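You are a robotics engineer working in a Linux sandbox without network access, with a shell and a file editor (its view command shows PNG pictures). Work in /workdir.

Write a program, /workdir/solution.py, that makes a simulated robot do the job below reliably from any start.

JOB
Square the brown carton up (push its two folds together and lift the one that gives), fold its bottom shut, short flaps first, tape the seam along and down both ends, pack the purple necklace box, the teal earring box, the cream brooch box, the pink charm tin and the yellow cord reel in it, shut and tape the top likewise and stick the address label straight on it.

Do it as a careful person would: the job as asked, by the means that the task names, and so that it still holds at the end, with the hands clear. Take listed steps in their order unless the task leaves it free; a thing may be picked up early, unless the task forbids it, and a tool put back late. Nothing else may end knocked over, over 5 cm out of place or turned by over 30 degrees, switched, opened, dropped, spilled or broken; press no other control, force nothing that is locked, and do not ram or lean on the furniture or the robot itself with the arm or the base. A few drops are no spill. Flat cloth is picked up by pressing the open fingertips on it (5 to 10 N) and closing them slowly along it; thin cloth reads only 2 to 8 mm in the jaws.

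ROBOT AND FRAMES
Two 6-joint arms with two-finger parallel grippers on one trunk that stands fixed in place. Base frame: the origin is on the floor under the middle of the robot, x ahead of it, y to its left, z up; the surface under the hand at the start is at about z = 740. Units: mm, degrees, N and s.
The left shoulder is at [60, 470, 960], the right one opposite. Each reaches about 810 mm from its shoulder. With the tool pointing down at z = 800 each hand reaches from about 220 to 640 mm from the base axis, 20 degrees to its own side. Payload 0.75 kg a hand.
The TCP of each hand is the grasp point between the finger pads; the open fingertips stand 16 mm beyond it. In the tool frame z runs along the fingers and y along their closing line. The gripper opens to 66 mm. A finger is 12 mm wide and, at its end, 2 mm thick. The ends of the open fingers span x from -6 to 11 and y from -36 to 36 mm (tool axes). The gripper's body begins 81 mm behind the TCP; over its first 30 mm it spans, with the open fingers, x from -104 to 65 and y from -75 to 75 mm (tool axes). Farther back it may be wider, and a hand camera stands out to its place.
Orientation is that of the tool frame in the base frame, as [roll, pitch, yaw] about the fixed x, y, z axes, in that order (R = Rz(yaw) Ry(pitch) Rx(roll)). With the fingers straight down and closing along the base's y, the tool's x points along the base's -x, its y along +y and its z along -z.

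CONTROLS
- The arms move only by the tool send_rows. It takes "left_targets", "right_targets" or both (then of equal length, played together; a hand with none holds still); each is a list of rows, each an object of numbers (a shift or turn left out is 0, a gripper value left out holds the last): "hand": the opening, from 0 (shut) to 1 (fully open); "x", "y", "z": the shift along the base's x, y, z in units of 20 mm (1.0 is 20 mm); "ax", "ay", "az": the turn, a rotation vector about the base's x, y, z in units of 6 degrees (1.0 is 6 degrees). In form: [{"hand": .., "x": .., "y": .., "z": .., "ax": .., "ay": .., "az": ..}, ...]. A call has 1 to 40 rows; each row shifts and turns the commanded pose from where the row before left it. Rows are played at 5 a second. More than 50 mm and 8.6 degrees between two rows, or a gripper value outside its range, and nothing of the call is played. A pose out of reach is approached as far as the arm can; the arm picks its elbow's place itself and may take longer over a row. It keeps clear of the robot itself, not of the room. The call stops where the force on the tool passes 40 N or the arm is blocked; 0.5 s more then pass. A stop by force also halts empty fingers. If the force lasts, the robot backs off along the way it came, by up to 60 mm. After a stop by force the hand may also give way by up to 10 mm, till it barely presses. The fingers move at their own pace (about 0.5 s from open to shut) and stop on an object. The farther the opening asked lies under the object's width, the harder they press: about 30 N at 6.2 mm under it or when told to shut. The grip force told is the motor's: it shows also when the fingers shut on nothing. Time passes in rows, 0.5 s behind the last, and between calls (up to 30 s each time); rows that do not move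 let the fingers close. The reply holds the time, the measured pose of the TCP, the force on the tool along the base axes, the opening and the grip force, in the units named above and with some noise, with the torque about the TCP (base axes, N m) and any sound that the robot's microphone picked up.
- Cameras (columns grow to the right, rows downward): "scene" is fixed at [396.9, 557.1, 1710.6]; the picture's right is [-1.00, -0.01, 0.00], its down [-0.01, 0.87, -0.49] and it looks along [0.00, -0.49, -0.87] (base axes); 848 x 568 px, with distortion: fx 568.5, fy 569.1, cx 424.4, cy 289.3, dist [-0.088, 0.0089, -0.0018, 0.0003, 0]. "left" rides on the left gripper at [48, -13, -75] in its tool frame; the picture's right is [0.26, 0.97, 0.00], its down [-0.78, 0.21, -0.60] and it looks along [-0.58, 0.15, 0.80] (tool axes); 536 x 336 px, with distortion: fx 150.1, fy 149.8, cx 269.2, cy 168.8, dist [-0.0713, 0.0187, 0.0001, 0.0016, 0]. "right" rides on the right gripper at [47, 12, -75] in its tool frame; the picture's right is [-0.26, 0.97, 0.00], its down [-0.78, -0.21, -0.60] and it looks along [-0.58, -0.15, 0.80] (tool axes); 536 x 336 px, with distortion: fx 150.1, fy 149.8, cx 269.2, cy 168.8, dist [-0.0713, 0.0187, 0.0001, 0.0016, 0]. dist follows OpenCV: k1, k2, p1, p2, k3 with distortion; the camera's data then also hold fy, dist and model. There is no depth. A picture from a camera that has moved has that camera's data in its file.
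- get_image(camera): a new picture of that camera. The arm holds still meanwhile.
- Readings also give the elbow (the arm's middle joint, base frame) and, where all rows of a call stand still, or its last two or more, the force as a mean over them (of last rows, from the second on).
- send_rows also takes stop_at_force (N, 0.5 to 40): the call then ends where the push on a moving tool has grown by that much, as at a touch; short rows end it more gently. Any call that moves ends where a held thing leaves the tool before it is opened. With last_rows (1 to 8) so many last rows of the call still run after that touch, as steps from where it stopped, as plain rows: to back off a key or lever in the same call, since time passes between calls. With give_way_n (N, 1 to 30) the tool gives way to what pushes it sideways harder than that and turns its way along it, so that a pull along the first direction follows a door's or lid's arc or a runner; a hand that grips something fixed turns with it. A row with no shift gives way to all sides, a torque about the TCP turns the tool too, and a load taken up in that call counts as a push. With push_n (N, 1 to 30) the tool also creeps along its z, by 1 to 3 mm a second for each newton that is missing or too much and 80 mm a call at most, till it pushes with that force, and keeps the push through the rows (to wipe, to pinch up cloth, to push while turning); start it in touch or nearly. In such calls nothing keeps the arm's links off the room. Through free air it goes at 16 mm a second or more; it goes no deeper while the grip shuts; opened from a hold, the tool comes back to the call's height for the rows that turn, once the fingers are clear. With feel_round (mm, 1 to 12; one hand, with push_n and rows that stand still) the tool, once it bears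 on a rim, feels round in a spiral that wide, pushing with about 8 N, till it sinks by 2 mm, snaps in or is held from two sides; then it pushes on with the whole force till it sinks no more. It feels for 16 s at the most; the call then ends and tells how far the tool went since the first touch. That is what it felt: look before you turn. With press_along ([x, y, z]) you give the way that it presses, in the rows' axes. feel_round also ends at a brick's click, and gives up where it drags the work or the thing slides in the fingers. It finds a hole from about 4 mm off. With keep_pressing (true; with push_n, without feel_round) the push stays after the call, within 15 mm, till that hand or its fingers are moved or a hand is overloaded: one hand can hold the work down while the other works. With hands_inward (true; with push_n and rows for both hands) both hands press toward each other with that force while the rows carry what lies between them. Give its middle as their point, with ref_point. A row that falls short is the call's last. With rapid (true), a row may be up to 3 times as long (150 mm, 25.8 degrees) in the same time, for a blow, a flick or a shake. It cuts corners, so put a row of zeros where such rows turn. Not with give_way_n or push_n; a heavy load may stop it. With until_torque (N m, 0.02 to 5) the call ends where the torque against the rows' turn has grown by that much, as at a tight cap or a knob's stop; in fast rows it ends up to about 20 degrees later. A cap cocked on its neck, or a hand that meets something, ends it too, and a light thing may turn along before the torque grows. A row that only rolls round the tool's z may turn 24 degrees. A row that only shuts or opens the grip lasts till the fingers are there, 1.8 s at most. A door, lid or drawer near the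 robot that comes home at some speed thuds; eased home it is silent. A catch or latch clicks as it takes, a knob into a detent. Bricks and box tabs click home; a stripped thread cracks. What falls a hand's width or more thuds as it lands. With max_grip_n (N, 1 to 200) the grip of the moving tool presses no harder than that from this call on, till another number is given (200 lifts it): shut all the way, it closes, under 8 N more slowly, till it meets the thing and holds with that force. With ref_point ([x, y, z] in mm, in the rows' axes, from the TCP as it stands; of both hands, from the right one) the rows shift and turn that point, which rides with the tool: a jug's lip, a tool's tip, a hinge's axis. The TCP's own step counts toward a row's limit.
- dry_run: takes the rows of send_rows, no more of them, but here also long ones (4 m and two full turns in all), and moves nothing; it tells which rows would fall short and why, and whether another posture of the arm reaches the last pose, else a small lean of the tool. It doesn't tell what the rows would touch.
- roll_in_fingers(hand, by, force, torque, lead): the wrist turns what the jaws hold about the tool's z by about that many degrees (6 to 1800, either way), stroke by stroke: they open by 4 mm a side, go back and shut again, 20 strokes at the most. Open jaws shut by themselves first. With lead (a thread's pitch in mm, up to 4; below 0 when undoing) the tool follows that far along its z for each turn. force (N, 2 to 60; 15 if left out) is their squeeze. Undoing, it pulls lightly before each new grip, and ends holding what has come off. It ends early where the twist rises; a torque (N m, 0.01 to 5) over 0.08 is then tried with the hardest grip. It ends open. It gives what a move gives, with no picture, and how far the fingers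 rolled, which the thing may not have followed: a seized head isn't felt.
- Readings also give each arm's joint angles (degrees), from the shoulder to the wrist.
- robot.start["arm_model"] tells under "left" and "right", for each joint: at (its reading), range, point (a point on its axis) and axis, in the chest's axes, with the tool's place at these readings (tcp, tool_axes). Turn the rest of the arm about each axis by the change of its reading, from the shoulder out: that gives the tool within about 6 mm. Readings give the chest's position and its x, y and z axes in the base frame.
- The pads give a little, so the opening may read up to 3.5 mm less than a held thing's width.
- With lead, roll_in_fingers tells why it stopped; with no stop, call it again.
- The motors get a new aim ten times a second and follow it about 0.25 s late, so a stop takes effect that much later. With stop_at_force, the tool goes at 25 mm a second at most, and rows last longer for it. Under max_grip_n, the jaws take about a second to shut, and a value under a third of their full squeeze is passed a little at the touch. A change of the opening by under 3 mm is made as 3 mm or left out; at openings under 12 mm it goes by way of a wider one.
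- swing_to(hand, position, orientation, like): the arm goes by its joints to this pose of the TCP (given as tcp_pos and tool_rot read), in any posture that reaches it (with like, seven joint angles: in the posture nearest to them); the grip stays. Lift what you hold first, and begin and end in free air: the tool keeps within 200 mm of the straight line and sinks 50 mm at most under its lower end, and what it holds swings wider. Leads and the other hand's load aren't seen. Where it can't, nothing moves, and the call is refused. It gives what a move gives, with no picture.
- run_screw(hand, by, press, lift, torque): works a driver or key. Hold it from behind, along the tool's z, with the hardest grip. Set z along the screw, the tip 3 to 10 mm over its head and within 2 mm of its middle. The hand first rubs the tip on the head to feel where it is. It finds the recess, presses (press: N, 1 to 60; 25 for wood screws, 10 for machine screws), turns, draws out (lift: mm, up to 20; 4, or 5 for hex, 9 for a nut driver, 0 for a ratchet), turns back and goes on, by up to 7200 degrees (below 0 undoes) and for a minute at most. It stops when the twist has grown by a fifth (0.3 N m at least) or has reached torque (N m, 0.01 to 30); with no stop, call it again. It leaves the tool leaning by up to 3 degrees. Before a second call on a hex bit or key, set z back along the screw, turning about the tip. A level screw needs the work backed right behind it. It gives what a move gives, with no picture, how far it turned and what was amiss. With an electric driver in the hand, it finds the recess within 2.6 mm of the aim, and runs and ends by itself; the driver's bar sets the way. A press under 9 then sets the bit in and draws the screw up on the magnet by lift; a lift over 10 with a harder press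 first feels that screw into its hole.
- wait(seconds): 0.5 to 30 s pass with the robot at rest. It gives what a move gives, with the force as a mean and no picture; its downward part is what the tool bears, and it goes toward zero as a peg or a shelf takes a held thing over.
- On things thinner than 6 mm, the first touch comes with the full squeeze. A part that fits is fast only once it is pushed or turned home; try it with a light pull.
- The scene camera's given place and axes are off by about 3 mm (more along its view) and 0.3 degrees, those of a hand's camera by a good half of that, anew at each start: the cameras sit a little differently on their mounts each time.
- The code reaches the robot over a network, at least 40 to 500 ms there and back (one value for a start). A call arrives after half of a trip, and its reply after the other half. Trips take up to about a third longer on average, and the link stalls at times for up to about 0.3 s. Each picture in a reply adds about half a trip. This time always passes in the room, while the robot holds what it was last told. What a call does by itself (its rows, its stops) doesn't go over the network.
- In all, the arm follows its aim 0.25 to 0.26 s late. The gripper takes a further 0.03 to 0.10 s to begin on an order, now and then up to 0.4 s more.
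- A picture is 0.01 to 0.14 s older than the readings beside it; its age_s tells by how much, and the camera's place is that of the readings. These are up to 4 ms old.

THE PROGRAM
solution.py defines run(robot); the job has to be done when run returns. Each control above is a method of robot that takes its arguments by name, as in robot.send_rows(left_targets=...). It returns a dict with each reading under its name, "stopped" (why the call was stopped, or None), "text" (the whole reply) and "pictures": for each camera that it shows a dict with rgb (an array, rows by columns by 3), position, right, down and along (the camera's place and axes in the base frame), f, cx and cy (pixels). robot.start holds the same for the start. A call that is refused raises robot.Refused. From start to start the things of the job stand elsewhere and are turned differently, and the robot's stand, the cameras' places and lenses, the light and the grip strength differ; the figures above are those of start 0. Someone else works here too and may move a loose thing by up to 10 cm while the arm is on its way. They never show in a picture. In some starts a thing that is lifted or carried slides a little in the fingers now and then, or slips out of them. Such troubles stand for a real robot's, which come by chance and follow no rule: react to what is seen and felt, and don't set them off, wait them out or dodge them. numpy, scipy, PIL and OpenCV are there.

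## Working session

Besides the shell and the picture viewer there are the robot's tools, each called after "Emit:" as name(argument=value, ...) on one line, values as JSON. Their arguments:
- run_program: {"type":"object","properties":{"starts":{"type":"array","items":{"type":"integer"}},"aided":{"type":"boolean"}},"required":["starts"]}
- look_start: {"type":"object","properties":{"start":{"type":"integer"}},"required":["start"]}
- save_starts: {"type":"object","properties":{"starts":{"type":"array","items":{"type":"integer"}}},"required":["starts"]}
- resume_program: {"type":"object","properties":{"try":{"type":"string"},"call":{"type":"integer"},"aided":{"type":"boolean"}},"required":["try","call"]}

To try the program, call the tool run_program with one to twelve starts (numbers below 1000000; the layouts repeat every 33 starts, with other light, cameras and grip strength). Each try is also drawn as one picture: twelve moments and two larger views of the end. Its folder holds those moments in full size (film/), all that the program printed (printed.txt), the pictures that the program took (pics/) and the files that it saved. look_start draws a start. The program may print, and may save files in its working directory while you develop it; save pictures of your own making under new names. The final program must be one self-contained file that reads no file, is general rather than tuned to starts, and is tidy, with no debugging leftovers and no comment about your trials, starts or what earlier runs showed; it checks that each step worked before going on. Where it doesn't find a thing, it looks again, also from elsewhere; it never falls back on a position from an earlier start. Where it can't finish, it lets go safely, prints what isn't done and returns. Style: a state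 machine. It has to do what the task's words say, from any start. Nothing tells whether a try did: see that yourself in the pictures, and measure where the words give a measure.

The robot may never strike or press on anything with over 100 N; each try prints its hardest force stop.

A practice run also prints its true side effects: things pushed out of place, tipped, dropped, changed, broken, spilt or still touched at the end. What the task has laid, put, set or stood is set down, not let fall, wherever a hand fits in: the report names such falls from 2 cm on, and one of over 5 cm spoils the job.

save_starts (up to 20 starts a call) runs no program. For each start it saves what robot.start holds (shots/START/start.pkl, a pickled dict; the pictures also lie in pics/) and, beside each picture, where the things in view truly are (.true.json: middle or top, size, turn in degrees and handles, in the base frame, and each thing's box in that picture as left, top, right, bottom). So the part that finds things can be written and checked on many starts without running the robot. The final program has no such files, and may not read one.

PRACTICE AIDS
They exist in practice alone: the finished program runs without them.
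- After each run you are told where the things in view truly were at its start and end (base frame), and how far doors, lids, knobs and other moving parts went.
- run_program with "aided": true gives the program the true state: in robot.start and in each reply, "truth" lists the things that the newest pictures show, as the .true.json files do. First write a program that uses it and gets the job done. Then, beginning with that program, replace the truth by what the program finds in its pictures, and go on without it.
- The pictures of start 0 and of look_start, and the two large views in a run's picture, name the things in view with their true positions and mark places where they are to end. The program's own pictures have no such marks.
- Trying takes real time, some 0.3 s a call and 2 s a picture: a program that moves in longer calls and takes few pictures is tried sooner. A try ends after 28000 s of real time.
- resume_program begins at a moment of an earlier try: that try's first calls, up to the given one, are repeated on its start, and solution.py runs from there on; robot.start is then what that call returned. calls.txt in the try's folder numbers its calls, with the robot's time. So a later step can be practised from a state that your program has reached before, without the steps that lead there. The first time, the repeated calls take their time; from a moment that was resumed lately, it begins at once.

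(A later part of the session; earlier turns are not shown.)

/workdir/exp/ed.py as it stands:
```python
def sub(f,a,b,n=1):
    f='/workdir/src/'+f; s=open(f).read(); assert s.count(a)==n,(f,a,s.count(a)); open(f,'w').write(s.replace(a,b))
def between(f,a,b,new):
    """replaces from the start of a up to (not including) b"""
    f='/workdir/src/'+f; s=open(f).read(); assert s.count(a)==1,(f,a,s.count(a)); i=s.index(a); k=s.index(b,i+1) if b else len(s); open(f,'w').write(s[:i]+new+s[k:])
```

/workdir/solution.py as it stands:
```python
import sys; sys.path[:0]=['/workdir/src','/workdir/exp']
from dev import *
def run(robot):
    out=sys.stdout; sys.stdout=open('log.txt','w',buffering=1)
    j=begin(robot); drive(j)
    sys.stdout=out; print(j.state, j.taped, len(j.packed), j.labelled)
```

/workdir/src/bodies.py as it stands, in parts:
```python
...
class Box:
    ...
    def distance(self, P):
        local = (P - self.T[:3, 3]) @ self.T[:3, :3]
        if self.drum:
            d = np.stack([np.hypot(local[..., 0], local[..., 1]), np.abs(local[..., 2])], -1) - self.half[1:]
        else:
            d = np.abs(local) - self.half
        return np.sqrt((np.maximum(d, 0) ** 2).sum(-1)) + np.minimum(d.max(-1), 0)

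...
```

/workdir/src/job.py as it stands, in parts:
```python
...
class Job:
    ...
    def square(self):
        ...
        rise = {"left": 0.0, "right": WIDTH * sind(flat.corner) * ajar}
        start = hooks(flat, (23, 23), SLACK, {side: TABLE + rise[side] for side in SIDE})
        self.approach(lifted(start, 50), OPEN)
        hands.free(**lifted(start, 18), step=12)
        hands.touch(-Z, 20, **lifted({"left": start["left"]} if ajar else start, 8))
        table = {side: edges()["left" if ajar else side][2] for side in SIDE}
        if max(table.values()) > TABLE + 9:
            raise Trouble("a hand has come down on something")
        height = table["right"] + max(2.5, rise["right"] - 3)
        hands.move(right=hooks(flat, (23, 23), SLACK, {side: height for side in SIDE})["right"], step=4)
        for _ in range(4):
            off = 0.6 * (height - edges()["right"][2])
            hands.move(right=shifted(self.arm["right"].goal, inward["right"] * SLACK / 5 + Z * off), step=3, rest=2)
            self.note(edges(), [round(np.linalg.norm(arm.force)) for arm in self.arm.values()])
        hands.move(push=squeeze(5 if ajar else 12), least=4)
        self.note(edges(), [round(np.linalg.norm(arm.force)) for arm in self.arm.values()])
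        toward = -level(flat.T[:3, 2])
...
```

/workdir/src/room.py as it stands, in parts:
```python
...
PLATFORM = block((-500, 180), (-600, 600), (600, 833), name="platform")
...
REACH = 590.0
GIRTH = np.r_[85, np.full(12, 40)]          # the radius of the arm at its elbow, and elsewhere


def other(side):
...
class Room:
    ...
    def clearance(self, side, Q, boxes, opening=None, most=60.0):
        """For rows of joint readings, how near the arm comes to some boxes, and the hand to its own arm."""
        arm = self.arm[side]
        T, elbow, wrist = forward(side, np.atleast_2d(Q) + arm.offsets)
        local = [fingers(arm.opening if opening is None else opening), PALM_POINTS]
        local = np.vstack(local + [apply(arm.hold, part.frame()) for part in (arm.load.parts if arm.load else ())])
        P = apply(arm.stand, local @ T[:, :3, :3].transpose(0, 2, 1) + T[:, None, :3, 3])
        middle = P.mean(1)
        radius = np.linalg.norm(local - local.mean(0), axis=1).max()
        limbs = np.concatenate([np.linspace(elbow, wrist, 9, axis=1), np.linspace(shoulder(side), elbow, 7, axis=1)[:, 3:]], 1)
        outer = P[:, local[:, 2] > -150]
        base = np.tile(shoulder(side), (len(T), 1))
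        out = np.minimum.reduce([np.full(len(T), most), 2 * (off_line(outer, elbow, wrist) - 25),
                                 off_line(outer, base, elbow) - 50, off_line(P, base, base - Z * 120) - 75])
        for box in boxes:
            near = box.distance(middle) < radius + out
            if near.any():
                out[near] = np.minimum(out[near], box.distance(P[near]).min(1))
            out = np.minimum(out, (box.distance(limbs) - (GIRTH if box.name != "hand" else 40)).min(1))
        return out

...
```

```bash
cd /workdir && sed -n 420,760p src/job.py
```

```text
        self.approach(near, 40)
        hands.free(**grip, step=10)
        self.seize(CARD, *SIDE)
        self.expect(choice[0], 90)
        hands.move(**together(way[:-1]), step=12, turn=4, rest=0)
        hands.move(**way[-1], step=4)
        hands.grip(left=30, right=30)
        hands.move(**together(leave), step=10, turn=5)

    def stand_up(self):
        self.upend(BOTTOM, SHORT, [standing(FOLDING, 90, BOTTOM)], [0])
        return "check"

    # ------------------------------------------------------------ folding

    def fold(self, choices, singly, jointly, force, but):
        """Bends two facing flaps in: one by one, with the other hand bracing the carton, and then both on together."""
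        hands, carton = self.hands, self.carton
        end = upper(carton)

        def at(choice, angle, out=0.0, up=0.0):
            poses = {}
            for side, (wall, leans, aside, x) in choice.items():
                outward = carton.wall(wall)[:3, 1]
                R = aim(rot(outward, aside) @ leaning(outward, np.interp(angle, *leans)), x=x)
                radius = np.interp(angle, (0, 25, 45, 90, 165), (44, 46, 52, 48, 40))
                T = on_flap(carton, wall, angle, radius, R) if angle >= 0 else shifted(on_flap(carton, wall, angle, FLAP, R), -Z * (FLAP - radius))
                poses[side] = shifted(T, outward * out + Z * up)
            return poses

        def bend(sides, start, stop, force, **options):
            poses = together([at(choice, angle) for angle in np.linspace(start, stop, 2 + round(abs(stop - start)) // 12)])
            hands.move(**{side: poses[side] for side in sides}, **options,
                       push={side: -carton.flap(end, choice[side][0], stop)[:3, 1] * force for side in sides})

        def rate(choice):
            poses = [at(choice, first, 28, 55), at(choice, first, 20)] + [at(choice, angle) for angle in np.linspace(first, jointly or singly, 6)]
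            return min(self.rate(together(poses), but, 0), self.rate(together([at(choice, 0, 12, -50)]), but, 0))

        first = min(0, *(carton.flaps[end, wall] for wall, *_ in choices[0].values()))
        choice = self.choose(choices, rate, 5 if jointly else 8)
        self.approach(at(choice, first, 28, 55), 0)
        hands.free(**at(choice, first, 20), step=12)
        self.folded |= {(end, wall) for wall, *_ in choice.values()}
        if first < -10:
            bend(SIDE, first, -10, 1, step=8, rest=0)
        for side in SIDE:
            brace = other(side)
            hands.move(**{side: at(choice, 0, 12)[side], brace: at(choice, 0, 12, -50)[brace]}, step=12, rest=0)
            hands.move(**{side: at(choice, 0)[side], brace: at(choice, 0, 1, -50)[brace]}, step=6, rest=0)
            bend([side], 0, 35, force / 2, step=6, rest=0)
            bend([side], 35, singly, force, step=8, rest=5 if jointly else 15 if first > -10 else 35)
            bend([side], singly, 20, 0, step=14, rest=0)
            hands.move(**{side: at(choice, 0, 12)[side], brace: at(choice, 0, 12, -50)[brace]}, step=12, rest=0)
        if jointly:
            hands.move(**at(choice, 0, 12), step=12, rest=0)
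            bend(SIDE, 20, 90, force / 2, step=8, rest=0)
            bend(SIDE, 90, jointly, force, step=8, rest=30)
            bend(SIDE, jointly, 50, 0, step=12, rest=0)
        hands.move(**at(choice, 0, 20, 50))

    def fold_short(self):
        """Bends both short flaps far in, so that they come to rest shut."""
        carton = self.carton
        walls = {side: carton.facing(vec(-0.5, 1, 0) * SIDE[side], SHORT) for side in SIDE}
        crease = np.cross(Z, carton.wall(walls["left"])[:3, 1])
        crease *= np.sign(crease @ -X)
        leans = (90, 140, 175), (15, 0, -6)
        self.fold([{"left": (walls["left"], leans, left, crease * a), "right": (walls["right"], leans, right, crease * b)}
                   for right in (4, -4, 15, -15, 25, -25) for left in (4, -4) for a in (1, -1) for b in (1, -1)],
                  88, 165, 3, SHORT + GOODS)
        self.expect(**{wall: 90.0 for wall in SHORT})
        return "check"

    def drag(self):
        """Takes the open carton by a flap that stands upright, and drags it to where it is worked on next."""
        hands, carton = self.hands, self.carton
        end, goal = upper(carton), self.station()

        def way(choice):
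            _, wall, lean = choice
            F = carton.flap(end, wall)
            crease = np.cross(Z, level(F[:3, 1]))
            grip = pose(apply(F, Z * (FLAP - 15)), aim(leaning(crease, lean), x=-crease))
            poses = [blend(shifted(carton.T, Z), shifted(goal, Z), s) @ inv(carton.T) @ grip for s in np.linspace(0, 1, 10)]
            return [shifted(grip, Z * 50), grip] + poses + [shifted(poses[-1], Z * 45)]

        walls = sorted((wall for wall in WALLS if abs(carton.flaps[end, wall]) < 25), key=lambda wall: carton.wall(wall)[0, 3])
        if not walls:
            raise Trouble("the carton has no flap to be taken by")
        choice = self.choose([(side, wall, lean) for wall in walls for side in ("right", "left") for lean in (0, -10, -20, 10, 20)],
                             lambda choice: self.rate({choice[0]: way(choice)}, ("carton",) + GOODS, 40), 10)
        side, poses = choice[0], way(choice)
        self.approach({side: poses[0]}, 40)
        hands.free(**{side: poses[1]}, step=10)
        self.seize(CARD, side)
        self.guesses += [carton.copy(blend(carton.T, goal, s)) for s in (0.33, 0.67)]
        self.expect(goal)
        hands.move(**{side: poses[2:-1]}, step=10, turn=4)
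        hands.grip(**{side: 40})
        hands.move(**{side: poses[-1]})
        return "check"

    def fold_long(self):
        """Folds both long flaps down on the short ones; they spring half open again."""
        carton = self.carton
        walls = {side: carton.facing(Y * SIDE[side], LONG) for side in SIDE}
        toward = -seam_frame(carton)[:3, 0]
        leans = (0, 90), (20, 35)
        self.fold([{"left": (walls["left"], leans, left, toward), "right": (walls["right"], leans, right, toward)}
                   for left in (0, -10, -18, 10) for right in (0, 12, -12)],
                  96, None, 4.5 if upper(carton) == BOTTOM else 6, ("carton",) + GOODS)
        self.expect(**{wall: 45.0 for wall in LONG})
        return "check"

    def line_up(self):
        """Slides the shut carton to where the gun can reach both its ends."""
        seam = seam_frame(self.carton)
        self.slide(self.station(), seam[:3, 3], seam[:3, 1] * 52, 60)
        return "check"

    # ------------------------------------------------------------ taping

    def gun_place(self, home):
        """The place nearest to the gun's own where it is clear of the carton, and the hand can lean back over it."""
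        places = [shifted(home, (x, y, 0)) @ pose(R=rot(Z, -turn * heading(home[:3, 0]))) for x in range(-60, 130, 10) for y in range(-120, 70, 10)
                  for turn in (0, 1)]
        places.sort(key=lambda T: sum(gap(T, home)))

        def rate(T):
            space = self.room.space(self.things["gun"].boxes(T), ("gun",))
            return space - 100 if space < 20 else min(self.room_at_gun(T @ GUN_GRIP), 7) - sum(gap(T, home)) / 20

        return best(places, rate, 5.4)[0]

    def room_at_gun(self, grip):
        return min(self.rate({"right": [shifted(grip, Z * up)]}, ("gun", "table"), OPEN) + up for up in (0, 160))

    def sight_gun(self):
        def hover(gun):
            poses = [shifted(gun.T @ by_handle(-38, 40, turn), Z * 130) for turn in (0, -20, 20, -45, 45, -90, 90)]
            return best(poses, lambda T: self.rate({"right": [T]}), 0)[0]

        return self.sight("right", "gun", hover)

    def take_gun(self, gun, grip):
        """The right hand shuts round the gun's handle, just above the plate that the gun lies on."""
        hands, arm = self.hands, self.arm["right"]
        hands.travel(right=shifted(grip, Z * 70), jaws={"right": OPEN})
        self.still_there("right", gun)
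        self.homes.setdefault("gun", gun.T @ self.astray)
        hands.free(right=shifted(grip, Z * 12), step=12, within=4)
        hands.touch(-Z, 21, right=shifted(grip, Z * 6))
        hands.move(right=shifted(arm.at, Z * max(1.5, grip[2, 3] + 4 - arm.at[2, 3])), step=4)
        self.seize(20, "right")
        self.note("gun", arm.jaws, arm.at[2, 3] - grip[2, 3])

    def leave_gun(self, T):
        """Lets go of the gun, and sees how far it lies from its own place."""
        hands, arm, gun = self.hands, self.arm["right"], self.things["gun"]
        gun.T, arm.load, arm.weight = T, None, 0.0
        hands.grip(right=OPEN)
        hands.move(right=shifted(arm.goal, Z * 130))
        if self.eyes.thing("gun", "scene", "right"):
            self.astray = inv(gun.T) @ self.homes.pop("gun")
        self.note("astray", *gap(self.astray, np.eye(4)))

    def fetch_gun(self):
        """The right hand takes the tape gun by its handle, close to the roll."""
        hands, arm, gun = self.hands, self.arm["right"], self.sight_gun()
        grip = self.choose([gun.T @ by_handle(-38, 40, turn, aside) for turn in (0, 6, -6) for aside in (0, 5, -5, 10, -10)], self.room_at_gun, 7)
        if self.room_at_gun(grip) < 1 and self.tries[self.stage] < 4:
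            return "shift_gun"
        self.take_gun(gun, grip)
        arm.load, arm.hold = gun, inv(arm.at) @ grip @ inv(GUN_GRIP)
        hands.move(right=shifted(arm.goal, Z * 40), step=8, rest=0)
        arm.weight = 4.0
        hands.move(right=shifted(arm.goal, Z * 120), step=12)
        if not self.eyes.held("right"):
            raise Trouble("the gun does not sit right in the hand")
        return "hold_flaps"

    def shift_gun(self):
        """Drags the gun, with the hand upright, to where it can be picked up or, after the taping, back to its own place."""
        gun = self.sight_gun()
        home = self.homes.get("gun", gun.T @ self.astray)
        goal = home if TOP in self.taped else self.gun_place(home)
        grip = self.choose([by_handle(-54, lean, turn) for turn in (0, 180) for lean in (10, 0, 20, -10)],
                           lambda grip: min(self.room_at_gun(T @ grip) for T in (gun.T, goal)), 7)
        self.take_gun(gun, gun.T @ grip)
        self.hands.move(right=shifted(goal @ inv(gun.T) @ self.arm["right"].goal, Z * 3), step=6, turn=3)
        self.leave_gun(goal)
        return "check"

    def holds(self, beside):
        """The way down for the left hand that holds the flaps shut, on the seam or beside it, and the room that it has."""
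        poses = [fingertips((0, 56, 0), aim(leaning(Y, 37 + more), x=-Y)) if beside else fingertips((-60, 0, 0), aim(leaning(-X, 25 + more), x=X))
                 for more in (0, 5, 10, 15)]
        ways = [[seam_frame(self.carton) @ shifted(T, Z * up) for up in (25 if beside else 85, 0)] for T in poses]
        return best(ways, lambda way: self.rate({"left": way}, ("carton",), OPEN), 4)

    def room_to_tape(self):
        farthest = (RIM + 25, 0, FAR_SLANT), (-RIM - 5, 8, NEAR_SLANT), (-RIM - 8, -TAIL, NEAR_SLANT)
        rooms = [self.rate({"right": [gun_pose(seam_frame(self.carton), *place) @ GUN_GRIP]}, ("carton",), 20) for place in farthest]
        return min(*rooms, self.holds(False)[1], self.holds(True)[1])

    def press(self, beside):
        """The left hand comes down on the carton and stays there, pressing."""
        above, on = self.holds(beside)[0]
        self.hands.travel(left=above, jaws={"left": OPEN})
        self.hands.move(left=on, step=8, rest=0)
        self.hands.move(push={"left": HOLDING}, least=3)

    def let_up(self):
        self.hands.move(left=shifted(self.arm["left"].goal, Z * 25), push={"left": 0 * Z}, step=10)

    def hold_flaps(self):
        """The left hand presses both long flaps shut."""
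        self.press(beside=False)
        self.expect(**{wall: 90.0 for wall in LONG})
        self.things["carton"] = self.still_standing()
        self.aside = 0.0
        return "tape_far_end"

    def roll(self, *way, along=0.0, down=0.0, step=4, **options):
        """Takes the gun's roller through places by the seam, pressing so; tells how often tape was heard to come off."""
        hands, seam = self.hands, seam_frame(self.carton) @ pose(Y * self.aside)
        before, push = hands.heard["rip"], seam[:3, 0] * along - Z * down
        options.update(right=[gun_pose(seam, *place) @ inv(self.arm["right"].hold) for place in way] or None, step=step, turn=3)
        try:
            hands.move(push={"right": push}, **options)
        except Trouble:             # in the outstretched arm, friction alone can read as the limit of force
            self.note("roll again")
            self.still_holding("right")
            hands.move(push={"left": HOLDING}, least=3)
            hands.move(push={"right": 0.7 * push}, **options)
        self.still_holding("right")
        if along or down: self.note("roll", way[-1:], along, down, "rips", hands.heard["rip"] - before, "F", np.linalg.norm(self.arm["right"].force))
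        return hands.heard["rip"] - before

    def tape_far_end(self):
        """Sticks the tape's end on the far wall and brings it up over the edge."""
        self.hands.travel(right=gun_pose(seam_frame(self.carton), RIM + 30, 40, 190) @ inv(self.arm["right"].hold), step=25)
        self.eyes.held("right")
        for self.aside, more in TAPE_TRIES:
            force = 17 + more
            self.roll((RIM + 25, 0, FAR_SLANT), (RIM + 25, -38, FAR_SLANT), step=12, rest=0)
            if self.roll((RIM, -38, FAR_SLANT), along=-force, least=6) or self.roll((RIM, -26, FAR_SLANT), along=-force, step=3):
                break
        else:
            raise Trouble("the tape does not stick to the far wall")
        self.roll((RIM, -10, FAR_SLANT), (RIM, 2, FAR_SLANT), along=-force, step=3)
        self.roll((RIM - 10, 10, FAR_SLANT), least=4)
        self.eyes.held("right")
        self.roll((RIM + 2, 10, 192), (RIM - 6, 19, 188), (LENGTH / 2, 20, 183), (LENGTH / 2 - 6, 16, 175), rest=0)
        return "tape_seam"

    def lay(self, start, end):
        """Rolls along a stretch of the seam, again if need be, till the tape is heard to stick all the way."""
        slant = lambda along: np.interp(along, (-100, 100), (150, 172))
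        wanted, heard, middle = round((start - end) / 20) - 1, 0, self.aside
        for aside in (0, 12, -12):
            self.aside = middle + aside
            self.roll((start, 16, slant(start)), step=12, rest=0)
            heard += self.roll((start, ROLLER_RADIUS, slant(start)), down=10, least=2)
            heard += self.roll((end, ROLLER_RADIUS, slant(end)), down=10, step=3.4)
            if heard >= wanted:
                return
            self.roll((end, 20, slant(end)))
        raise Trouble("the tape does not stick along the seam")

    def tape_seam(self):
        """Tapes the far half of the seam, moves the holding hand aside and tapes the near half."""
        self.lay(LENGTH / 2 - 6, 22)
        self.stuck.add(upper(self.carton))
        self.let_up()
        self.press(beside=True)
        self.eyes.held("right")
        self.lay(22, 10 - LENGTH / 2)
        return "tape_near_end"

    def tape_near_end(self):
        """Rolls the tape down the near wall and draws the gun away till the tape parts."""
        self.roll((10 - LENGTH / 2, 15, 138), least=2)
        self.eyes.held("right")
        self.roll((6 - RIM, 16, 132), (-RIM - 4, 8, NEAR_SLANT), (-RIM - 5, -6, NEAR_SLANT), rest=0)
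        self.roll((-RIM, -8, NEAR_SLANT), along=11, least=5)
        middle = self.aside
        for aside, more in TAPE_TRIES:
            self.roll((-RIM - 6, -10, NEAR_SLANT), least=2, rest=0)          # pressed all the way, the roller would hang on the wall's edge
            self.aside = middle + aside
            self.roll((-RIM - 6, -17, NEAR_SLANT), rest=0)
            heard = self.roll((-RIM, -24, NEAR_SLANT), along=12, least=5, rest=0)
            if heard + self.roll((-RIM, -TAIL, NEAR_SLANT), along=16 + more, step=3, rest=2):
                break
            self.roll((-RIM - 8, -TAIL, NEAR_SLANT))
        else:
            raise Trouble("the tape does not stick to the near wall")
        self.roll((-RIM - 25, -25, 132), step=6, rest=0)
        self.roll((-RIM - 30, 20, 142), (-RIM - 10, 60, 155), step=12)
        self.let_up()
        self.taped.append(upper(self.carton))
        return "return_gun"

    def return_gun(self):
        """Lays the gun down at its own place, or as near to it as there is room."""
        hands, arm = self.hands, self.arm["right"]
        goal = self.gun_place(self.homes["gun"])
        down = goal @ GUN_GRIP
        hands.travel(left=PARK["left"], right=shifted(down, Z * 80), step=25)
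        self.eyes.held("right")
        hands.free(right=shifted(down, Z * 30), step=12, within=4)
        arm.weight = 2.0
        hands.touch(-Z, 24, right=shifted(down, Z * 9))
        hands.move(right=shifted(arm.at, Z * 1.5), step=4)
        self.leave_gun(goal)
        return "check"

    # ------------------------------------------------------------ packing

    def flip(self):
        """Clasps the carton between both hands, turns it straight and lays it on its far end, with its open top toward the robot."""
        hands, carton = self.hands, self.carton
        askew = heading(seam_frame(carton)[:3, 0])
        turning = [carton.copy(turn_about(carton.T[:3, 3], Z, -askew * s) @ carton.T) for s in np.linspace(0, 1, 5)]

        def plan(place, along):
            grips = [clasp(step, tilt, along) for step, tilt in zip(turning, (30, 24, 16, 8, 4))]
            path = tumble(turning[-1], pose((*place, 0), rot(Y, 90) @ turning[-1].T[:3, :3]))
            return grips, carried(grips[-1], turning[-1], path), path[-1]

        def rate(choice):
            grips, poses, laid = plan(*choice)
            poses = [withdrawn(grips[0], 28)] + grips[::2] + poses + [withdrawn(poses[-1], 20)]
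            return min(self.room.space(laid.boxes(), ("carton",)), self.rate(together(poses), ("carton",), 40))

        choices = [((x, y), along) for along in (0, -10, -18) for x in (465, 455, 445) for y in (0, -20, 20, -40)]
        grips, poses, laid = plan(*self.choose(choices, rate, 8))
        self.approach(withdrawn(grips[0], 28), 40)
        hands.free(**withdrawn(grips[0], 9), step=10)
        hands.move(**grips[0], step=4, rest=0)
```

```bash
cd /workdir && sed -n 760,1040p src/job.py; cat exp/mockall.sh
```

```text
        hands.move(**grips[0], step=4, rest=0)
        hands.move(push=squeezing(grips[0], 7), least=3, rest=0)
        self.guesses += turning[2::2]
        self.expect(laid.T)
        hands.move(**together(grips[1:]), push=squeezing(grips[-1], 13), step=10, turn=4)
        hands.move(**together(poses[:-1]), step=10, turn=4, rest=0)
        hands.move(**poses[-1], step=4)
        hands.move(**withdrawn(poses[-1], 20), push=squeezing(poses[-1], 0), step=4)
        return "check"

    def stand_upright(self):
        places = [PACKING + by for by in ((0, 0), (-8, 8), (0, -15), (0, -30), (0, -45), (0, -60), (0, -75))]
        self.upend(TOP, LONG, [standing(place, SEAM + 180 * (self.carton.T[2, 0] < 0), TOP) for place in places], [-55, -70, 55])
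        self.packing = self.carton.T[:2, 3]
        return "check"

    def spread(self):
        """Bends both long flaps far outward, so that they stay open wide enough for the hand."""
        hands, carton = self.hands, self.carton
        walls = {side: carton.facing(Y * SIDE[side], LONG) for side in SIDE}
        outward = {side: carton.wall(wall)[:3, 1] for side, wall in walls.items()}

        def at(out, up, lean=25):
            return {side: fingertips(apply(carton.flap(TOP, wall, 0), (0, out, up)), aim(leaning(outward[side], lean), x=-seam_frame(carton)[:3, 0]))
                    for side, wall in walls.items()}

        def arc(start, end):
            return [at(55 * sind(a) - 3 * cosd(a), 55 * cosd(a) + 3 * sind(a), np.interp(a, (45, 100), (22, 10))) for a in np.linspace(start, end, 6)]

        self.approach(at(-26, 110), 0)
        hands.free(**at(-26, 60), step=12)
        hands.move(**together([at(0, 54), at(37, 41)]), step=6, push={side: way * 4 for side, way in outward.items()}, rest=0)
        hands.move(**together(arc(45, 118)), step=8, push={side: -Z * 4 for side in SIDE}, rest=35)
        hands.move(**together(arc(118, 55)), step=12, push={side: 0 * Z for side in SIDE}, rest=0)
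        hands.move(**lifted(self.goals(), 70))
        self.expect(**{wall: -66.0 for wall in LONG})
        return "check"

    def pick(self, thing, grip):
        """The left hand takes one of the goods and lifts it."""
        hands, arm = self.hands, self.arm["left"]
        hands.travel(left=shifted(grip, Z * 55), jaws={"left": OPEN})
        self.still_there("left", thing)
        hands.free(left=shifted(grip, Z * 22), step=12)
        if abs(grip[2, 1]) > 0.2:        # the upper finger gets a hold only with the lower one right down
            hands.touch(-Z, 24, left=shifted(grip, Z * 10))
            hands.move(left=shifted(grip, Z * (arm.at[2, 3] + 0.5 - grip[2, 3])), step=4)
        else:
            hands.move(left=grip, step=6)
        if apply(arm.at, fingers(OPEN))[:, 2].min() > thing.T[2, 3] + thing.parts[0].half[2] - 4:
            raise Trouble(f"a finger has come down on the {thing.name}")
        self.seize(2 * thing.parts[0].half[np.abs(grip[:3, 1] @ thing.T[:3, :2]).argmax()], "left", max_grip_n=14, rest=6)
        self.homes[thing.name] = thing.T
        arm.opening, arm.load, arm.hold = arm.jaws, thing, inv(arm.at) @ thing.T
        hands.move(left=shifted(grip, Z * 55), step=12)
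        self.still_holding("left")

    def put(self, way, opening):
        """The left hand takes what it holds down along some poses, lets go and comes back."""
        hands, arm = self.hands, self.arm["left"]
        hands.move(left=way[0], step=12)
        hands.free(left=way[1], step=12)
        hands.move(left=way[2:], step=7)
        self.still_holding("left")
        if arm.at[2, 3] > way[-1][2, 3] + 10:
            raise Trouble(f"the {arm.load.name} does not go down")
        arm.load.T, arm.load = arm.at @ arm.hold, None
        hands.grip(left=opening, max_grip_n=200)
        hands.move(left=way[::-1], step=12)

    def set_down(self, T):
        arm = self.arm["left"]
        self.hands.travel(left=shifted(T @ inv(arm.hold), Z * 56), step=35)
        self.still_holding("left")
        self.eyes.held("left")
        self.put([shifted(T @ inv(arm.hold), Z * up) for up in (56, 23, 1)], OPEN)

    def way_in(self, name, tilt, sign):
        """The poses that take one of the goods to its place in the carton, clear of where the short flaps will swing."""
        seam, (along, across, up) = seam_frame(self.carton), SLOTS[name]
        tip = FLOOR + up + 2 * SHAPES[name][0].half[2] - 8 - seam[2, 3]
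        R = aim(-Z, x=Y * sign) @ rot(Y, tilt)
        return [seam @ fingertips((along * share, across, max(tip, z)), R) for share, z in ((0.4, 55), (0.4, 15), (0.4, -15), (1, -40), (1, -99))]

    def take_goods(self):
        """Picks up the next of the goods, with a grip that leaves room to set it down in the carton."""
        name = GOODS[len(self.packed)]
        thing = self.sight("left", name, lambda thing: self.overlook("left", thing))
        half = thing.parts[0].half

        def grip(yaw, tilt):
            return thing.T @ fingertips(Z * (half[2] - 10), rot(Z, yaw) @ aim(-Z, x=X) @ rot(Y, tilt))

        yaws = range(0, 360, 30) if thing.parts[0].drum else (0, 180)
        taking = {(yaw, tilt): self.room_to_take(thing, grip(yaw, tilt)) for yaw in yaws for tilt in (0, 10, -10)}
        if max(taking.values()) < 3:
            if np.all(np.abs(apply(inv(self.carton.T), thing.T[:3, 3])) < (LENGTH / 2, WIDTH / 2, HEIGHT / 2)):
                self.packed.append(name)
                return "check"
            return self.bring_near(thing)
        putting = {(tilt, sign): self.rate({"left": self.way_in(name, tilt, sign)}, GOODS + ("bottom flap", "table"), 2 * half[1] + 8) + 3
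                   for tilt in (0, 10, -10) for sign in (1, -1)}
        yaw, tilt, sign = self.choose([(yaw, tilt, sign) for tilt, sign in putting for yaw in yaws],
                                      lambda choice: min(taking[choice[:2]], putting[choice[1:]]), 8)
        self.stowing = tilt, sign, inv(grip(yaw, tilt)) @ thing.T
        self.pick(thing, grip(yaw, tilt))
        return "stow_goods"

    def stow_goods(self):
        """Sets what the left hand holds down in the carton."""
        arm, (tilt, sign, meant) = self.arm["left"], self.stowing
        name = arm.load.name
        self.hands.travel(left=self.way_in(name, tilt, sign)[0], step=35)
        self.still_standing()
        self.eyes.held("left")
        self.still_holding("left")
        if gap(meant, arm.hold)[0] > 15 or meant[:3, 2] @ arm.hold[:3, 2] < cosd(15):
            return "shift_goods"
        slip = (meant - arm.hold)[:3, 3] * [1, 0, 1]
        self.put([T @ pose(slip) for T in self.way_in(name, tilt, sign)], 2 * SHAPES[name][0].half[1] + 8)
        self.packed.append(name)
        return "check"

    def room_to_take(self, thing, grip):
        return self.rate({"left": [shifted(grip, Z * 55), grip]}, (thing.name, "board", "table"), OPEN)

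    def bring_near(self, thing):
        """Takes one of the goods that lies too far off with the hand leaning back, and sets it down within reach."""
        box, middle = thing.parts[0], thing.T[:3, 3]
        back = level(shoulder("left") - middle)
        turns = range(0, 360, 30) if box.drum else range(0, 360, 90 if 2 * box.half[0] < 58 else 180)
        grips = []
        for lean, turn, along in itertools.product((15, 20, 25, 30, 35), turns, (0, 25, -25) if box.half[0] > 50 else (0,)):
            R = aim(leaning(back, lean), x=rot(Z, turn) @ thing.T[:3, 0])
            if abs(R[2, 1]) < sind(23):
                grips.append(fingertips(apply(thing.T, (along, 0, box.half[2] - 11 - 10 * abs(R[2, 1]))), R))
        grip, room = best(sorted(grips, key=lambda T: abs(T[2, 1])), lambda T: self.room_to_take(thing, T), 4)
        if room < -4:
            raise Trouble(f"the {thing.name} lies out of reach")

        def spot(x, y):
            T = pose((x, y, 0), thing.T[:3, :3])
            ground = self.room.ground(box.moved(T))
            return ground and shifted(T, Z * (ground + box.half[2]))

        def rate(T):
            moved = T @ inv(thing.T)
            return min(self.room.space([box.moved(T)], (thing.name, "board")) - 15, self.room_to_take(thing, moved @ grip),
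                       self.room.inset("table", box.moved(T).frame()).min() - 10,
                       max(self.room_to_take(thing, T @ fingertips(Z * (box.half[2] - 10), aim(-Z, x=X * sign))) for sign in (1, -1)))

        spots = [T for x in range(320, 560, 30) for y in range(200, 480, 30) if (T := spot(x, y)) is not None]
        goal = best(sorted(spots, key=lambda T: gap(T, thing.T)[0]), rate, 15)[0]
        self.note("bring near", thing.name, grip[2, :3], room, goal[:3, 3], rate(goal))
        self.stowing = None
        self.pick(thing, grip)
        self.homes[thing.name] = goal
        return "shift_goods"

    def shift_goods(self):
        """Sets what the left hand holds down on the table, to take it anew."""
        self.set_down(self.homes[self.arm["left"].load.name])
        return "check"

    # ------------------------------------------------------------ labelling

    def fetch_label(self):
        """Pinches the end of the label that stands out from the feeder, and peels it off."""
        hands = self.hands
        label = self.sight("right", "label", lambda label: self.overlook("right", label))

        def way(choice):
            under = label.T @ scooping(*choice, 0, 7)
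            grip = label.T @ scooping(*choice, choice[0], SCOOP / 2)
            return ([backed(under, 45), under] + [label.T @ scooping(*choice, bend) for bend in np.linspace(0, choice[0], 4)]
                    + [grip, shifted(grip, label.T[:3, :3] @ vec(-8, 0, 20)), shifted(grip, Z * 90)])

        choices = [(pitch, slant, sign) for slants in ((-25, -35, -15, -45, 0, -55), (25, 45)) for pitch in (45, 50, 55, 62, 70)
                   for slant in slants for sign in (-1, 1)]
        choice = self.choose(choices, lambda choice: self.rate({"right": way(choice)}, ("label", "feeder"), SCOOP), 6)
        near, *scoop, grip, peeled, up = way(choice)
        hands.travel(right=near, jaws={"right": SCOOP})
        self.still_there("right", label)
        hands.free(right=backed(scoop[0], 25), step=10)
        hands.move(right=scoop[0], step=6)
        hands.move(right=scoop[1:], step=3)
        self.pinched, self.labelled = inv(pinch(*choice[1:])), False
        hands.persist(right=grip, jaws={"right": 0}, step=2.5, rest=0, in_step=True)
        hands.persist(jaws={"right": 0}, rest=3)
        hands.persist(right=peeled, step=6, rest=0)
        hands.persist(right=up, step=6)
        if self.eyes.coloured(self.eyes.look("right"), "label", label.T) > 0.35:
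            self.pinched = None
            raise Trouble("the label is still on the feeder")
        return "lay_label"

    def dabbing(self, side, place, points, boxes=()):
        """A stance in which a hand reaches some points over the label past some boxes, and the room that it has."""
        stances = [(toward, lean, sign) for toward in (0, 45, -45, 180, 135, -135) for lean in (22, 30, 15) for sign in (1, -1)]
        boxes = self.room.boxes(("carton", "label")) + list(boxes)
        return best(stances, lambda stance: self.room.rate({side: [place @ dab(*point, *stance) for point in points]}, (), 36, boxes), 6)

    def label_turned(self, droop):
        """Measures how the label sits between the fingers, and tells by how much it has turned there."""
        arm, before = self.arm["right"], self.pinched
        if (T := self.eyes.hanging(self.eyes.look("scene", "left"), arm.at @ before, droop)) is not None:
            self.pinched = inv(arm.at) @ T
        return gap(before, self.pinched)[1]

    def lay_label(self):
        """Lets the label's hanging end touch the carton, straight along the seam, and lowers the rest."""
        hands, arm, seam = self.hands, self.arm["right"], seam_frame(self.carton)

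        def way(place):
            return [place @ T @ inv(self.pinched) for T in (shifted(laying(70), Z * 40), *map(laying, (70, 55, 40, 24)))]

        def rate(place):
            poses = way(place)
            room = self.rate({"right": poses + [shifted(poses[-1], place[:3, :3] @ by) for by in WITHDRAWAL]}, ("label",), 0)
            return room if room < -100 else min(room, self.dabbing("left", place, PIN, body(arm, arm.solve(poses[-1])))[1])

        places = [seam @ pose(Y * 30 * side, rot(Z, turn)) for side, turn in ((1, 180), (-1, 180), (0, 90), (1, 0), (-1, 0))]
        place = best(places, rate, 4)[0]
        self.note((inv(seam) @ place)[:2, 3], np.array([rate(place) for place in places]))
        arm.load, arm.hold = Thing("label", place, [Box(np.eye(4), (120, 100, 50))]), self.pinched
        hands.travel(right=way(place)[0], step=25, but=("label",))
        self.still_standing()
        arm.load = None
        patient = self.tries[self.stage] < 4
        if self.label_turned(12) > 8 and patient:
            return "lay_label"
        poses = way(place)
        for T in poses[1:]:
            hands.free(right=T, step=6)
        if self.label_turned(-14) > 5 and patient:
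            hands.move(right=poses[::-1], step=8)
            return "lay_label"
        self.label_place = place
        return "pin_label"

    def pin_label(self):
        """The left hand pins the label's far end down while the right lets go."""
        hands, arm, place = self.hands, self.arm["right"], self.label_place
        stance = self.dabbing("left", place, PIN, body(arm))[0]
        above, near, on = (place @ dab(*point, *stance) for point in PIN)
        hands.travel(left=above, jaws={"left": 36}, but=("label",))
        hands.free(left=near, step=10)
        hands.move(left=on, step=4, rest=0)
        self.pinched = None
        hands.move(push={"left": -Z * 14}, least=4)
        hands.move(right=shifted(arm.goal, Z * 3), jaws={"right": 16}, rest=4)
        hands.move(right=[shifted(arm.goal, place[:3, :3] @ by) for by in WITHDRAWAL], step=4)
        hands.move(left=shifted(self.arm["left"].goal, Z * 50), push={"left": 0 * Z}, step=10)
        return "check"

    def smooth_label(self):
        """A hand dabs the label down from end to end; wiping would drag the carton."""
        hands, points = self.hands, [(along, up) for along in (DABS[0], DABS[-1]) for up in (0, 45)]
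        stances = {side: self.dabbing(side, self.label_place, points, body(self.arm[other(side)])) for side in SIDE}
        side = self.choose(("left", "right"), lambda side: stances[side][1], 6)

        def on(along, up):
            return self.label_place @ dab(along, up, *stances[side][0])

        self.approach({side: on(DABS[0], 45)}, 36)
        for along in DABS:
            hands.move(**{side: [on(along, 12), on(along, 0)]}, step=10, rest=0)
            hands.move(push={side: -Z * 12}, least=3)
            hands.move(**{side: on(along, 12)}, push={side: 0 * Z}, step=6, rest=0)
        hands.move(**{side: on(DABS[-1], 45)}, step=10)
        self.labelled = True
        return "check"


def run(robot):
    hands = Mover(robot)
    job = Job(hands, Eyes(hands))
    while job.state:
        job.step()
#!/bin/bash
cd /workdir/src; export OMP_NUM_THREADS=1 OPENBLAS_NUM_THREADS=1
python3 mock.py "range(0,${1:-33},2)" ${2:-finish} > /tmp/ma.txt 2>&1 &
python3 mock.py "range(1,${1:-33},2)" ${2:-finish} > /tmp/mb.txt 2>&1; wait
cat /tmp/ma.txt /tmp/mb.txt | sort -n -s | grep "TROUBLE\|LOOP\|Error\|: -" | uniq | cut -c1-130
```

```bash
cd /workdir && cp -r src old/src_119 && time exp/mockall.sh > /tmp/before.txt; cp /tmp/ma.txt /tmp/ma0.txt; cp /tmp/mb.txt /tmp/mb0.txt; cat /tmp/before.txt; head -30 /tmp/ma0.txt | cut -c1-200; nproc
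```

```text
3 shift_gun {'gun r': -10} 
4 stow_goods {'ease l': -1} 
4 stow_goods {'ease l': -2} 
8 survey {'ease r': -1} 
10 survey {'ease r': -6} 
14 flip {'gun r': -2} 
18 flip {'gun r': -2} 
23 shift_goods {'board l': -2} 
27 fetch_gun {'ease r': -1} 
28 survey {'ease r': -5} 
30 shift_gun {'gun r': -9} 
30 flip {'gun r': -4} 
32 flip {'gun r': -4} 
2 square {'gun r': 5} 
4 square {'board l': 2, 'earring box l': 2, 'brooch box l': 7} 
4 return_gun {'feeder r': 7} 
4 stand_upright {'ease l': 0} 
4 stow_goods {'ease l': -1} 
4 stow_goods {'ease l': 2} 
4 stow_goods {'ease l': -2} 
4 return_gun {'feeder r': 7} 
6 fetch_label {'platform r': 6} 
8 survey {'ease r': -1} 
10 survey {'ease r': -6} 
12 survey {'ease r': 1} 
12 flip {'gun r': 8} 
14 square {'board l': 8, 'charm tin l': 7, 'gun r': 4} 
14 flip {'gun r': -2} 
18 square {'board l': 2, 'necklace box l': 6, 'gun r': 7} 
18 flip {'gun r': -2} 
18 shift_goods {'board l': 1} 
18 fetch_label {'platform r': 8} 
20 shift_goods {'board l': 3} 
20 take_goods {'board l': 3} 
22 fetch_gun {'ease r': 2} 
28 survey {'ease r': -5} 
28 square {'necklace box l': 4} 
30 shift_gun {'gun r': -9} 
30 return_gun {'feeder r': 7} 
30 flip {'gun r': -4} 
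30 shift_goods {'board l': 1} 
30 return_gun {'feeder r': 7} 
32 square {'gun r': 1, 'feeder r': 6} 
2
real	8m49.251s
user	16m13.272s
sys	0m1.820s
```

```bash
cd /workdir/src && cat > /tmp/e.py <<'EOF'
from ed import *
sub('room.py', '''            out = np.minimum(out, (box.distance(limbs) - (GIRTH if box.name != "hand" else 40)).min(1))''',
 '''            girth = 40 if box.name == "hand" else GIRTH + GUARD * (box is PLATFORM)
            out = np.minimum(out, (box.distance(limbs) - girth).min(1))''')
sub('room.py', '''GIRTH = np.r_[85, np.full(12, 40)]          # the radius of the arm at its elbow, and elsewhere
''', '''GIRTH = np.r_[85, np.full(12, 40)]          # the radius of the arm at its elbow, and elsewhere
GUARD = 8.0                                 # how near to its own platform the robot lets an arm come
''')
sub('job.py', '''("label", "feeder"), SCOOP), 6)''', '''("label", "feeder"), SCOOP), 8)''')
sub('job.py', '''max(2.5, rise["right"] - 3)''', '''max(1.5, rise["right"] - 3)''')
EOF
PYTHONPATH=../exp python3 /tmp/e.py; cd ..; diff -r old/src_119 src -x __pycache__; (exp/mockall.sh > /tmp/after.txt; cat /tmp/after.txt; diff <(cat /tmp/ma0.txt /tmp/mb0.txt) <(cat /tmp/ma.txt /tmp/mb.txt))
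```

```text
diff -r -x __pycache__ old/src_119/job.py src/job.py
346c346
<         height = table["right"] + max(2.5, rise["right"] - 3)
---
>         height = table["right"] + max(1.5, rise["right"] - 3)
939c939
<         choice = self.choose(choices, lambda choice: self.rate({"right": way(choice)}, ("label", "feeder"), SCOOP), 6)
---
>         choice = self.choose(choices, lambda choice: self.rate({"right": way(choice)}, ("label", "feeder"), SCOOP), 8)
diff -r -x __pycache__ old/src_119/room.py src/room.py
9a10
> GUARD = 8.0                                 # how near to its own platform the robot lets an arm come
62c63,64
<             out = np.minimum(out, (box.distance(limbs) - (GIRTH if box.name != "hand" else 40)).min(1))
---
>             girth = 40 if box.name == "hand" else GIRTH + GUARD * (box is PLATFORM)
>             out = np.minimum(out, (box.distance(limbs) - girth).min(1))
3 shift_gun {'gun r': -10} 
4 stow_goods {'ease l': -1} 
4 stow_goods {'ease l': -2} 
8 survey {'ease r': -1} 
10 survey {'ease r': -6} 
14 flip {'gun r': -2} 
18 flip {'gun r': -2} 
23 shift_goods {'board l': -2} 
27 fetch_gun {'ease r': -1} 
28 survey {'ease r': -5} 
30 shift_gun {'gun r': -9} 
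30 flip {'gun r': -4} 
32 flip {'gun r': -4} 
1c1
< 2 square {'gun r': 5} 
---
> 2 square {'gun r': 4} 
4c4
< 4 stand_upright {'ease l': 0} 
---
> 4 stand_upright {'ease l': 0, 'platform l': 1} 
9d8
< 6 fetch_label {'platform r': 6} 
71d69
< 31 fetch_label {'platform r': 8} 
```

```bash
cd /workdir && cat src/arms.py
```

```text
from bodies import *

# ---------------------------------------------------------------- arms

FRICTION = vec(0.15, 0.42, 0.05, 0.15, 0.22, 0.2)      # degrees by which a moving joint trails its aim
LOAD_FRICTION = vec(0, 0.09, 0.13, 0, 0, 0)            # and per N m of its load
SAG = vec(0, 0.16, 0.12, 0.45, 0.3, 0)                 # degrees per N m of gravity
GIVE = vec(0.355, 0.16, 0.12, 0.55, 0.3, 3.0)           # degrees per N m that the tool puts on its work


class Trouble(Exception):
    """A step did not work."""


def gravity(side, q):
    """Rough torque (N m) that the arm's own weight puts on each joint."""
    T, elbow, wrist = forward(side, q)
    axes = jacobian(side, q)[3:].T
    s = shoulder(side)
    masses = [((s + elbow) / 2, 0.8, 1), ((elbow + wrist) / 2, 0.9, 2), (wrist + T[:3, 2] * 90 - T[:3, 0] * 15, 0.9, 5)]
    return np.array([sum(axes[j] @ np.cross((c - p) / 1000, -9.81 * m * Z) for c, m, last in masses if j <= last)
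                     for j, p in enumerate([s, s, elbow, wrist, wrist, wrist])])


class Arm:
    """One arm: turns true poses of the tool into commands, and its readings into true poses."""

    def __init__(self, side, reply):
        self.side = side
        self.offsets, self.stand = np.zeros(6), np.eye(4)
        self.read(reply)
        self.opening = OPEN
        self.drift = np.zeros(6)
        self.push = np.zeros(3)
        self.command = forward(side, self.q - SAG * gravity(side, self.q))[0]
        self.aimed = self.q.copy()
        self.lost = False
        self.load, self.hold, self.weight = None, None, 0.0

    def read(self, reply):
        s = self.side
        self.raw = pose(reply[s + "_tcp_pos"], Rotation.from_euler("xyz", reply[s + "_tool_rot"], degrees=True).as_matrix())
        self.q = np.delete(np.array(reply[s + "_joint angles"], float), 2)
        self.force = np.array(reply.get(s + "_mean force", reply[s + "_force"]), float)
        self.jaws = reply[s + "_finger_gap"]
        self.squeeze = reply[s + "_gripper_force"]

    def true(self, q):
        return self.stand @ forward(self.side, q + self.offsets)[0]

    @property
    def at(self):
        """Where the tool truly is."""
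        return self.true(self.q) @ inv(forward(self.side, self.q)[0]) @ self.raw

    @property
    def goal(self):
        """Where the tool was last sent."""
        return self.true(self.aimed)

    def solve(self, T):
        """Joint readings that put the tool at a true pose; None if it is out of reach."""
        q = inverse(self.side, inv(self.stand) @ T)
        if q is None:
            return None
        q -= self.offsets
        return q if np.all(q > JOINT_LO + [1, 1, 12, 1, 1, 1]) and np.all(q < JOINT_HI - 1.5) else None

    def plan(self, run):
        """Commands for a run of joint readings and pushes, with friction and sag allowed for."""
        out, last, drift = [], self.aimed, self.drift
        for q, push in run:
            drift = np.clip(drift + (q - last) / 0.2, -1, 1)
            g = gravity(self.side, q)
            lead = drift * (FRICTION + LOAD_FRICTION * np.abs(g)) - SAG * g
            lead += GIVE * np.degrees((push + self.weight * Z) @ jacobian(self.side, q)[:3]) / 1000
            out.append((forward(self.side, q + lead)[0], q, drift, push))
            last = q
        return out

    def halted(self, way, reason):
        """A touch leaves the command on its way, as far as the tool got; other stops make it the measured pose."""
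        if "measured one" in reason:
            self.command = self.raw.copy()
        else:
            fine = [blend(A, B, s) for A, B in zip(way, way[1:]) for s in np.linspace(0, 1, 8)]
            lead = way[0][:3, 3] - forward(self.side, self.aimed)[0][:3, 3]
            ahead = unit(way[-1][:3, 3] - way[0][:3, 3] + 1e-9)
            here = shifted(self.raw, lead - ahead * (lead @ ahead))
            self.command = min(fine, key=lambda T: np.dot(gap(T, here), (1, 0.5)))
        self.aimed = self.q.copy()
        self.push = np.zeros(3)
        self.lost = True

    def resync(self):
        """In free air, what the tool is off its aim tells how far the robot's command has strayed."""
        aimed = forward(self.side, self.aimed)[0]
        self.command = pose(self.command[:3, 3] + self.raw[:3, 3] - aimed[:3, 3],
                            self.command[:3, :3] @ aimed[:3, :3].T @ self.raw[:3, :3])
        self.aimed = self.q.copy()
        self.lost = False


class Hands:
    """Moves one or both arms along true poses."""

    def __init__(self, robot):
        self.robot = robot
        self.reply = robot.start
        self.arm = {side: Arm(side, robot.start) for side in SIDE}
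        self.heard = collections.Counter()

    def call(self, name, **arguments):
        try:
            reply = getattr(self.robot, name)(**arguments)
        except self.robot.Refused as refusal:
            raise Trouble(str(refusal)) from refusal
        if "t" in reply:
            self.reply = reply
            for arm in self.arm.values():
                arm.read(reply)
            self.heard.update(re.findall(r"\w+", " ".join(re.findall(r"heard: (.*)", reply["text"]))))
        return reply

    def play(self, joints, jaws, in_step=False, **options):
        """Plays runs of joint readings, with the jaws set at once or in step with them. Gives the reason if the robot stopped."""
        plans = {s: self.arm[s].plan(run) for s, run in joints.items()}
        steps = {s: [] for s in plans}
        last = {s: self.arm[s].command for s in plans}
        for i in range(len(next(iter(plans.values())))):
            n = max(max(d / 48, a / 8.4) for d, a in (gap(last[s], plans[s][i][0]) for s in plans))
            n = max(1, math.ceil(n))
            for s in plans:
                steps[s] += [(blend(last[s], plans[s][i][0], (k + 1) / n),) + plans[s][i][1:] for k in range(n)]
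                last[s] = plans[s][i][0]
        count = len(next(iter(steps.values())))
        openings = {s: [None] * count for s in steps}
        for s, opening in jaws.items():
            openings[s] = np.linspace(self.arm[s].opening if in_step else opening, opening, count + 1)[1:]
            self.arm[s].opening = opening
        size = math.ceil(count / math.ceil(count / 40))
        for i in range(0, count, size):
            ways = {s: [self.arm[s].command] + [step[0] for step in steps[s][i:i + size]] for s in steps}
            rows = {s + "_targets": list(map(self.row, way, way[1:], openings[s][i:])) for s, way in ways.items()}
            reply = self.call("send_rows", **rows, **options)
            for s in steps:
                arm = self.arm[s]
                if reply["stopped"]:
                    arm.halted(ways[s], reply["stopped"])
                else:
                    arm.command, arm.aimed, arm.drift, arm.push = steps[s][i:i + size][-1]
            if reply["stopped"]:
                for arm in self.arm.values():
                    if "measured one" in reply["stopped"]:
                        arm.halted(None, reply["stopped"])
                return reply["stopped"]
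        return None

    @staticmethod
    def row(A, B, opening):
        shift = (B[:3, 3] - A[:3, 3]) / 20
        turn = to_rotvec(B[:3, :3] @ A[:3, :3].T) / 6
        row = dict(zip(("x", "y", "z", "ax", "ay", "az"), (round(float(v), 5) for v in (*shift, *turn))))
        if opening is not None:
            row["hand"] = float(np.clip(opening / OPEN, 0, 1))
        return row

    def move(self, left=None, right=None, step=25.0, turn=7.0, jaws=None, rest=1, push=None, least=1, **options):
        """Takes the tools straight through true poses, at so many mm and degrees a row."""
        jaws = jaws or {}
        ways = {s: w if isinstance(w, list) else [w] for s, w in (("left", left), ("right", right)) if w is not None}
        here = {s: self.arm[s].goal for s in SIDE if s in {*ways, *jaws, *(push or ())}}
        joints = {s: [self.arm[s].aimed] for s in here}
        for i in range(max([len(w) for w in ways.values()], default=0)):
            there = {s: ways[s][min(i, len(ways[s]) - 1)] if s in ways else here[s] for s in here}
            n = max(least, math.ceil(max(max(d / step, a / turn) for d, a in (gap(here[s], there[s]) for s in here)) - 1e-6))
            for s in here:
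                for k in range(n):
                    T = blend(here[s], there[s], (k + 1) / n)
                    q = self.arm[s].solve(T)
                    if q is None:
                        raise Trouble(f"the {s} hand cannot reach {np.round(T[:3, 3])}")
                    joints[s].append(q)
            here = there
        runs = {}
        for s, run in joints.items():
            before = self.arm[s].push
            after = np.asarray((push or {}).get(s, before), float)
            run = run[1:] or run * least
            run = [(q, before + (after - before) * (k + 1) / len(run)) for k, q in enumerate(run)]
            runs[s] = run + run[-1:] * rest
        if stopped := self.play(runs, jaws, **options):
            raise Trouble(stopped.partition(" (the")[0])

    def persist(self, **options):
        """A move that is taken up once more if the robot stops at a jerk."""
        try:
            self.move(**options)
        except Trouble:
            self.move(**options)

    def spread(self, routes, step):
        """Rows of joint readings, as many for each arm, that lead along routes."""
        runs = {s: [self.arm[s].aimed] for s in routes}
        for s, route in routes.items():
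            for q in route:
                last = runs[s][-1]
                n = math.ceil(max(gap(forward(s, last)[0], forward(s, q)[0])[0], np.abs(q - last).max() * 5.5) / step)
                runs[s] += list(np.linspace(last, q, n + 1)[1:]) + [q]
        count = max(map(len, runs.values()))
        return {s: (run + run[-1:] * count)[1:count] for s, run in runs.items()}

    def glide(self, runs, jaws):
        """Plays runs through free air. Gives the reason if the robot stopped, unless it has lost what it carried."""
        stopped = self.play({s: [(q, np.zeros(3)) for q in run] for s, run in runs.items()}, jaws)
        if stopped and "left the tool" in stopped:
            raise Trouble("what the hand carried has slipped out")
        return stopped

    def grip(self, left=None, right=None, rest=3, **options):
        jaws = {s: v for s, v in (("left", left), ("right", right)) if v is not None}
        self.move(jaws=jaws, rest=rest, **options)

    def free(self, left=None, right=None, within=2.5, **options):
        """A move through free air that ends on the pose."""
        ways = {s: w if isinstance(w, list) else [w] for s, w in (("left", left), ("right", right)) if w is not None}
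        for attempt in range(3):
            self.move(**ways, **options)
            ways = {s: w[-1:] for s, w in ways.items() if gap(self.arm[s].at, w[-1])[0] > within or self.arm[s].lost}
            if not ways or attempt == 2:
                break
            for s in ways:
                self.arm[s].resync()
        for s, way in ways.items():
            if gap(self.arm[s].at, way[-1])[0] > 14:
                raise Trouble(f"the {s} hand stops {gap(self.arm[s].at, way[-1])[0]:.0f} mm short")

    def touch(self, way, most, left=None, right=None, **options):
        """From these poses the hands feel their way on, by so many mm at most. Tells whether all met something."""
        starts = {s: T for s, T in (("left", left), ("right", right)) if T is not None}
        self.move(**starts, step=6, **options)
        trail = {s: (self.arm[s].goal[:3, 3] - self.arm[s].at[:3, 3]) @ way for s in starts}
        for depth in np.arange(3, most + 1, 3):
            self.move(**{s: shifted(starts[s], way * depth) for s in trail}, rest=1)
            trail = {s: min(before, behind) for s, before in trail.items()
                     if (behind := (self.arm[s].goal[:3, 3] - self.arm[s].at[:3, 3]) @ way) < min(before, 1.5) + 3.5}
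            if not trail:
                return True
        return False
```

```bash
cd /workdir && python3 build.py && cp solution.py old/solution_120.py && grep -n "open(\|pickle\|truth\|note\|import " solution.py | head -30
```

```text
unused [] twice set() 2561 lines, longest 161
5:import collections
6:import functools
7:import itertools
8:import math
9:import re
10:import numpy as np
11:import cv2
12:from scipy.spatial.transform import Rotation
```

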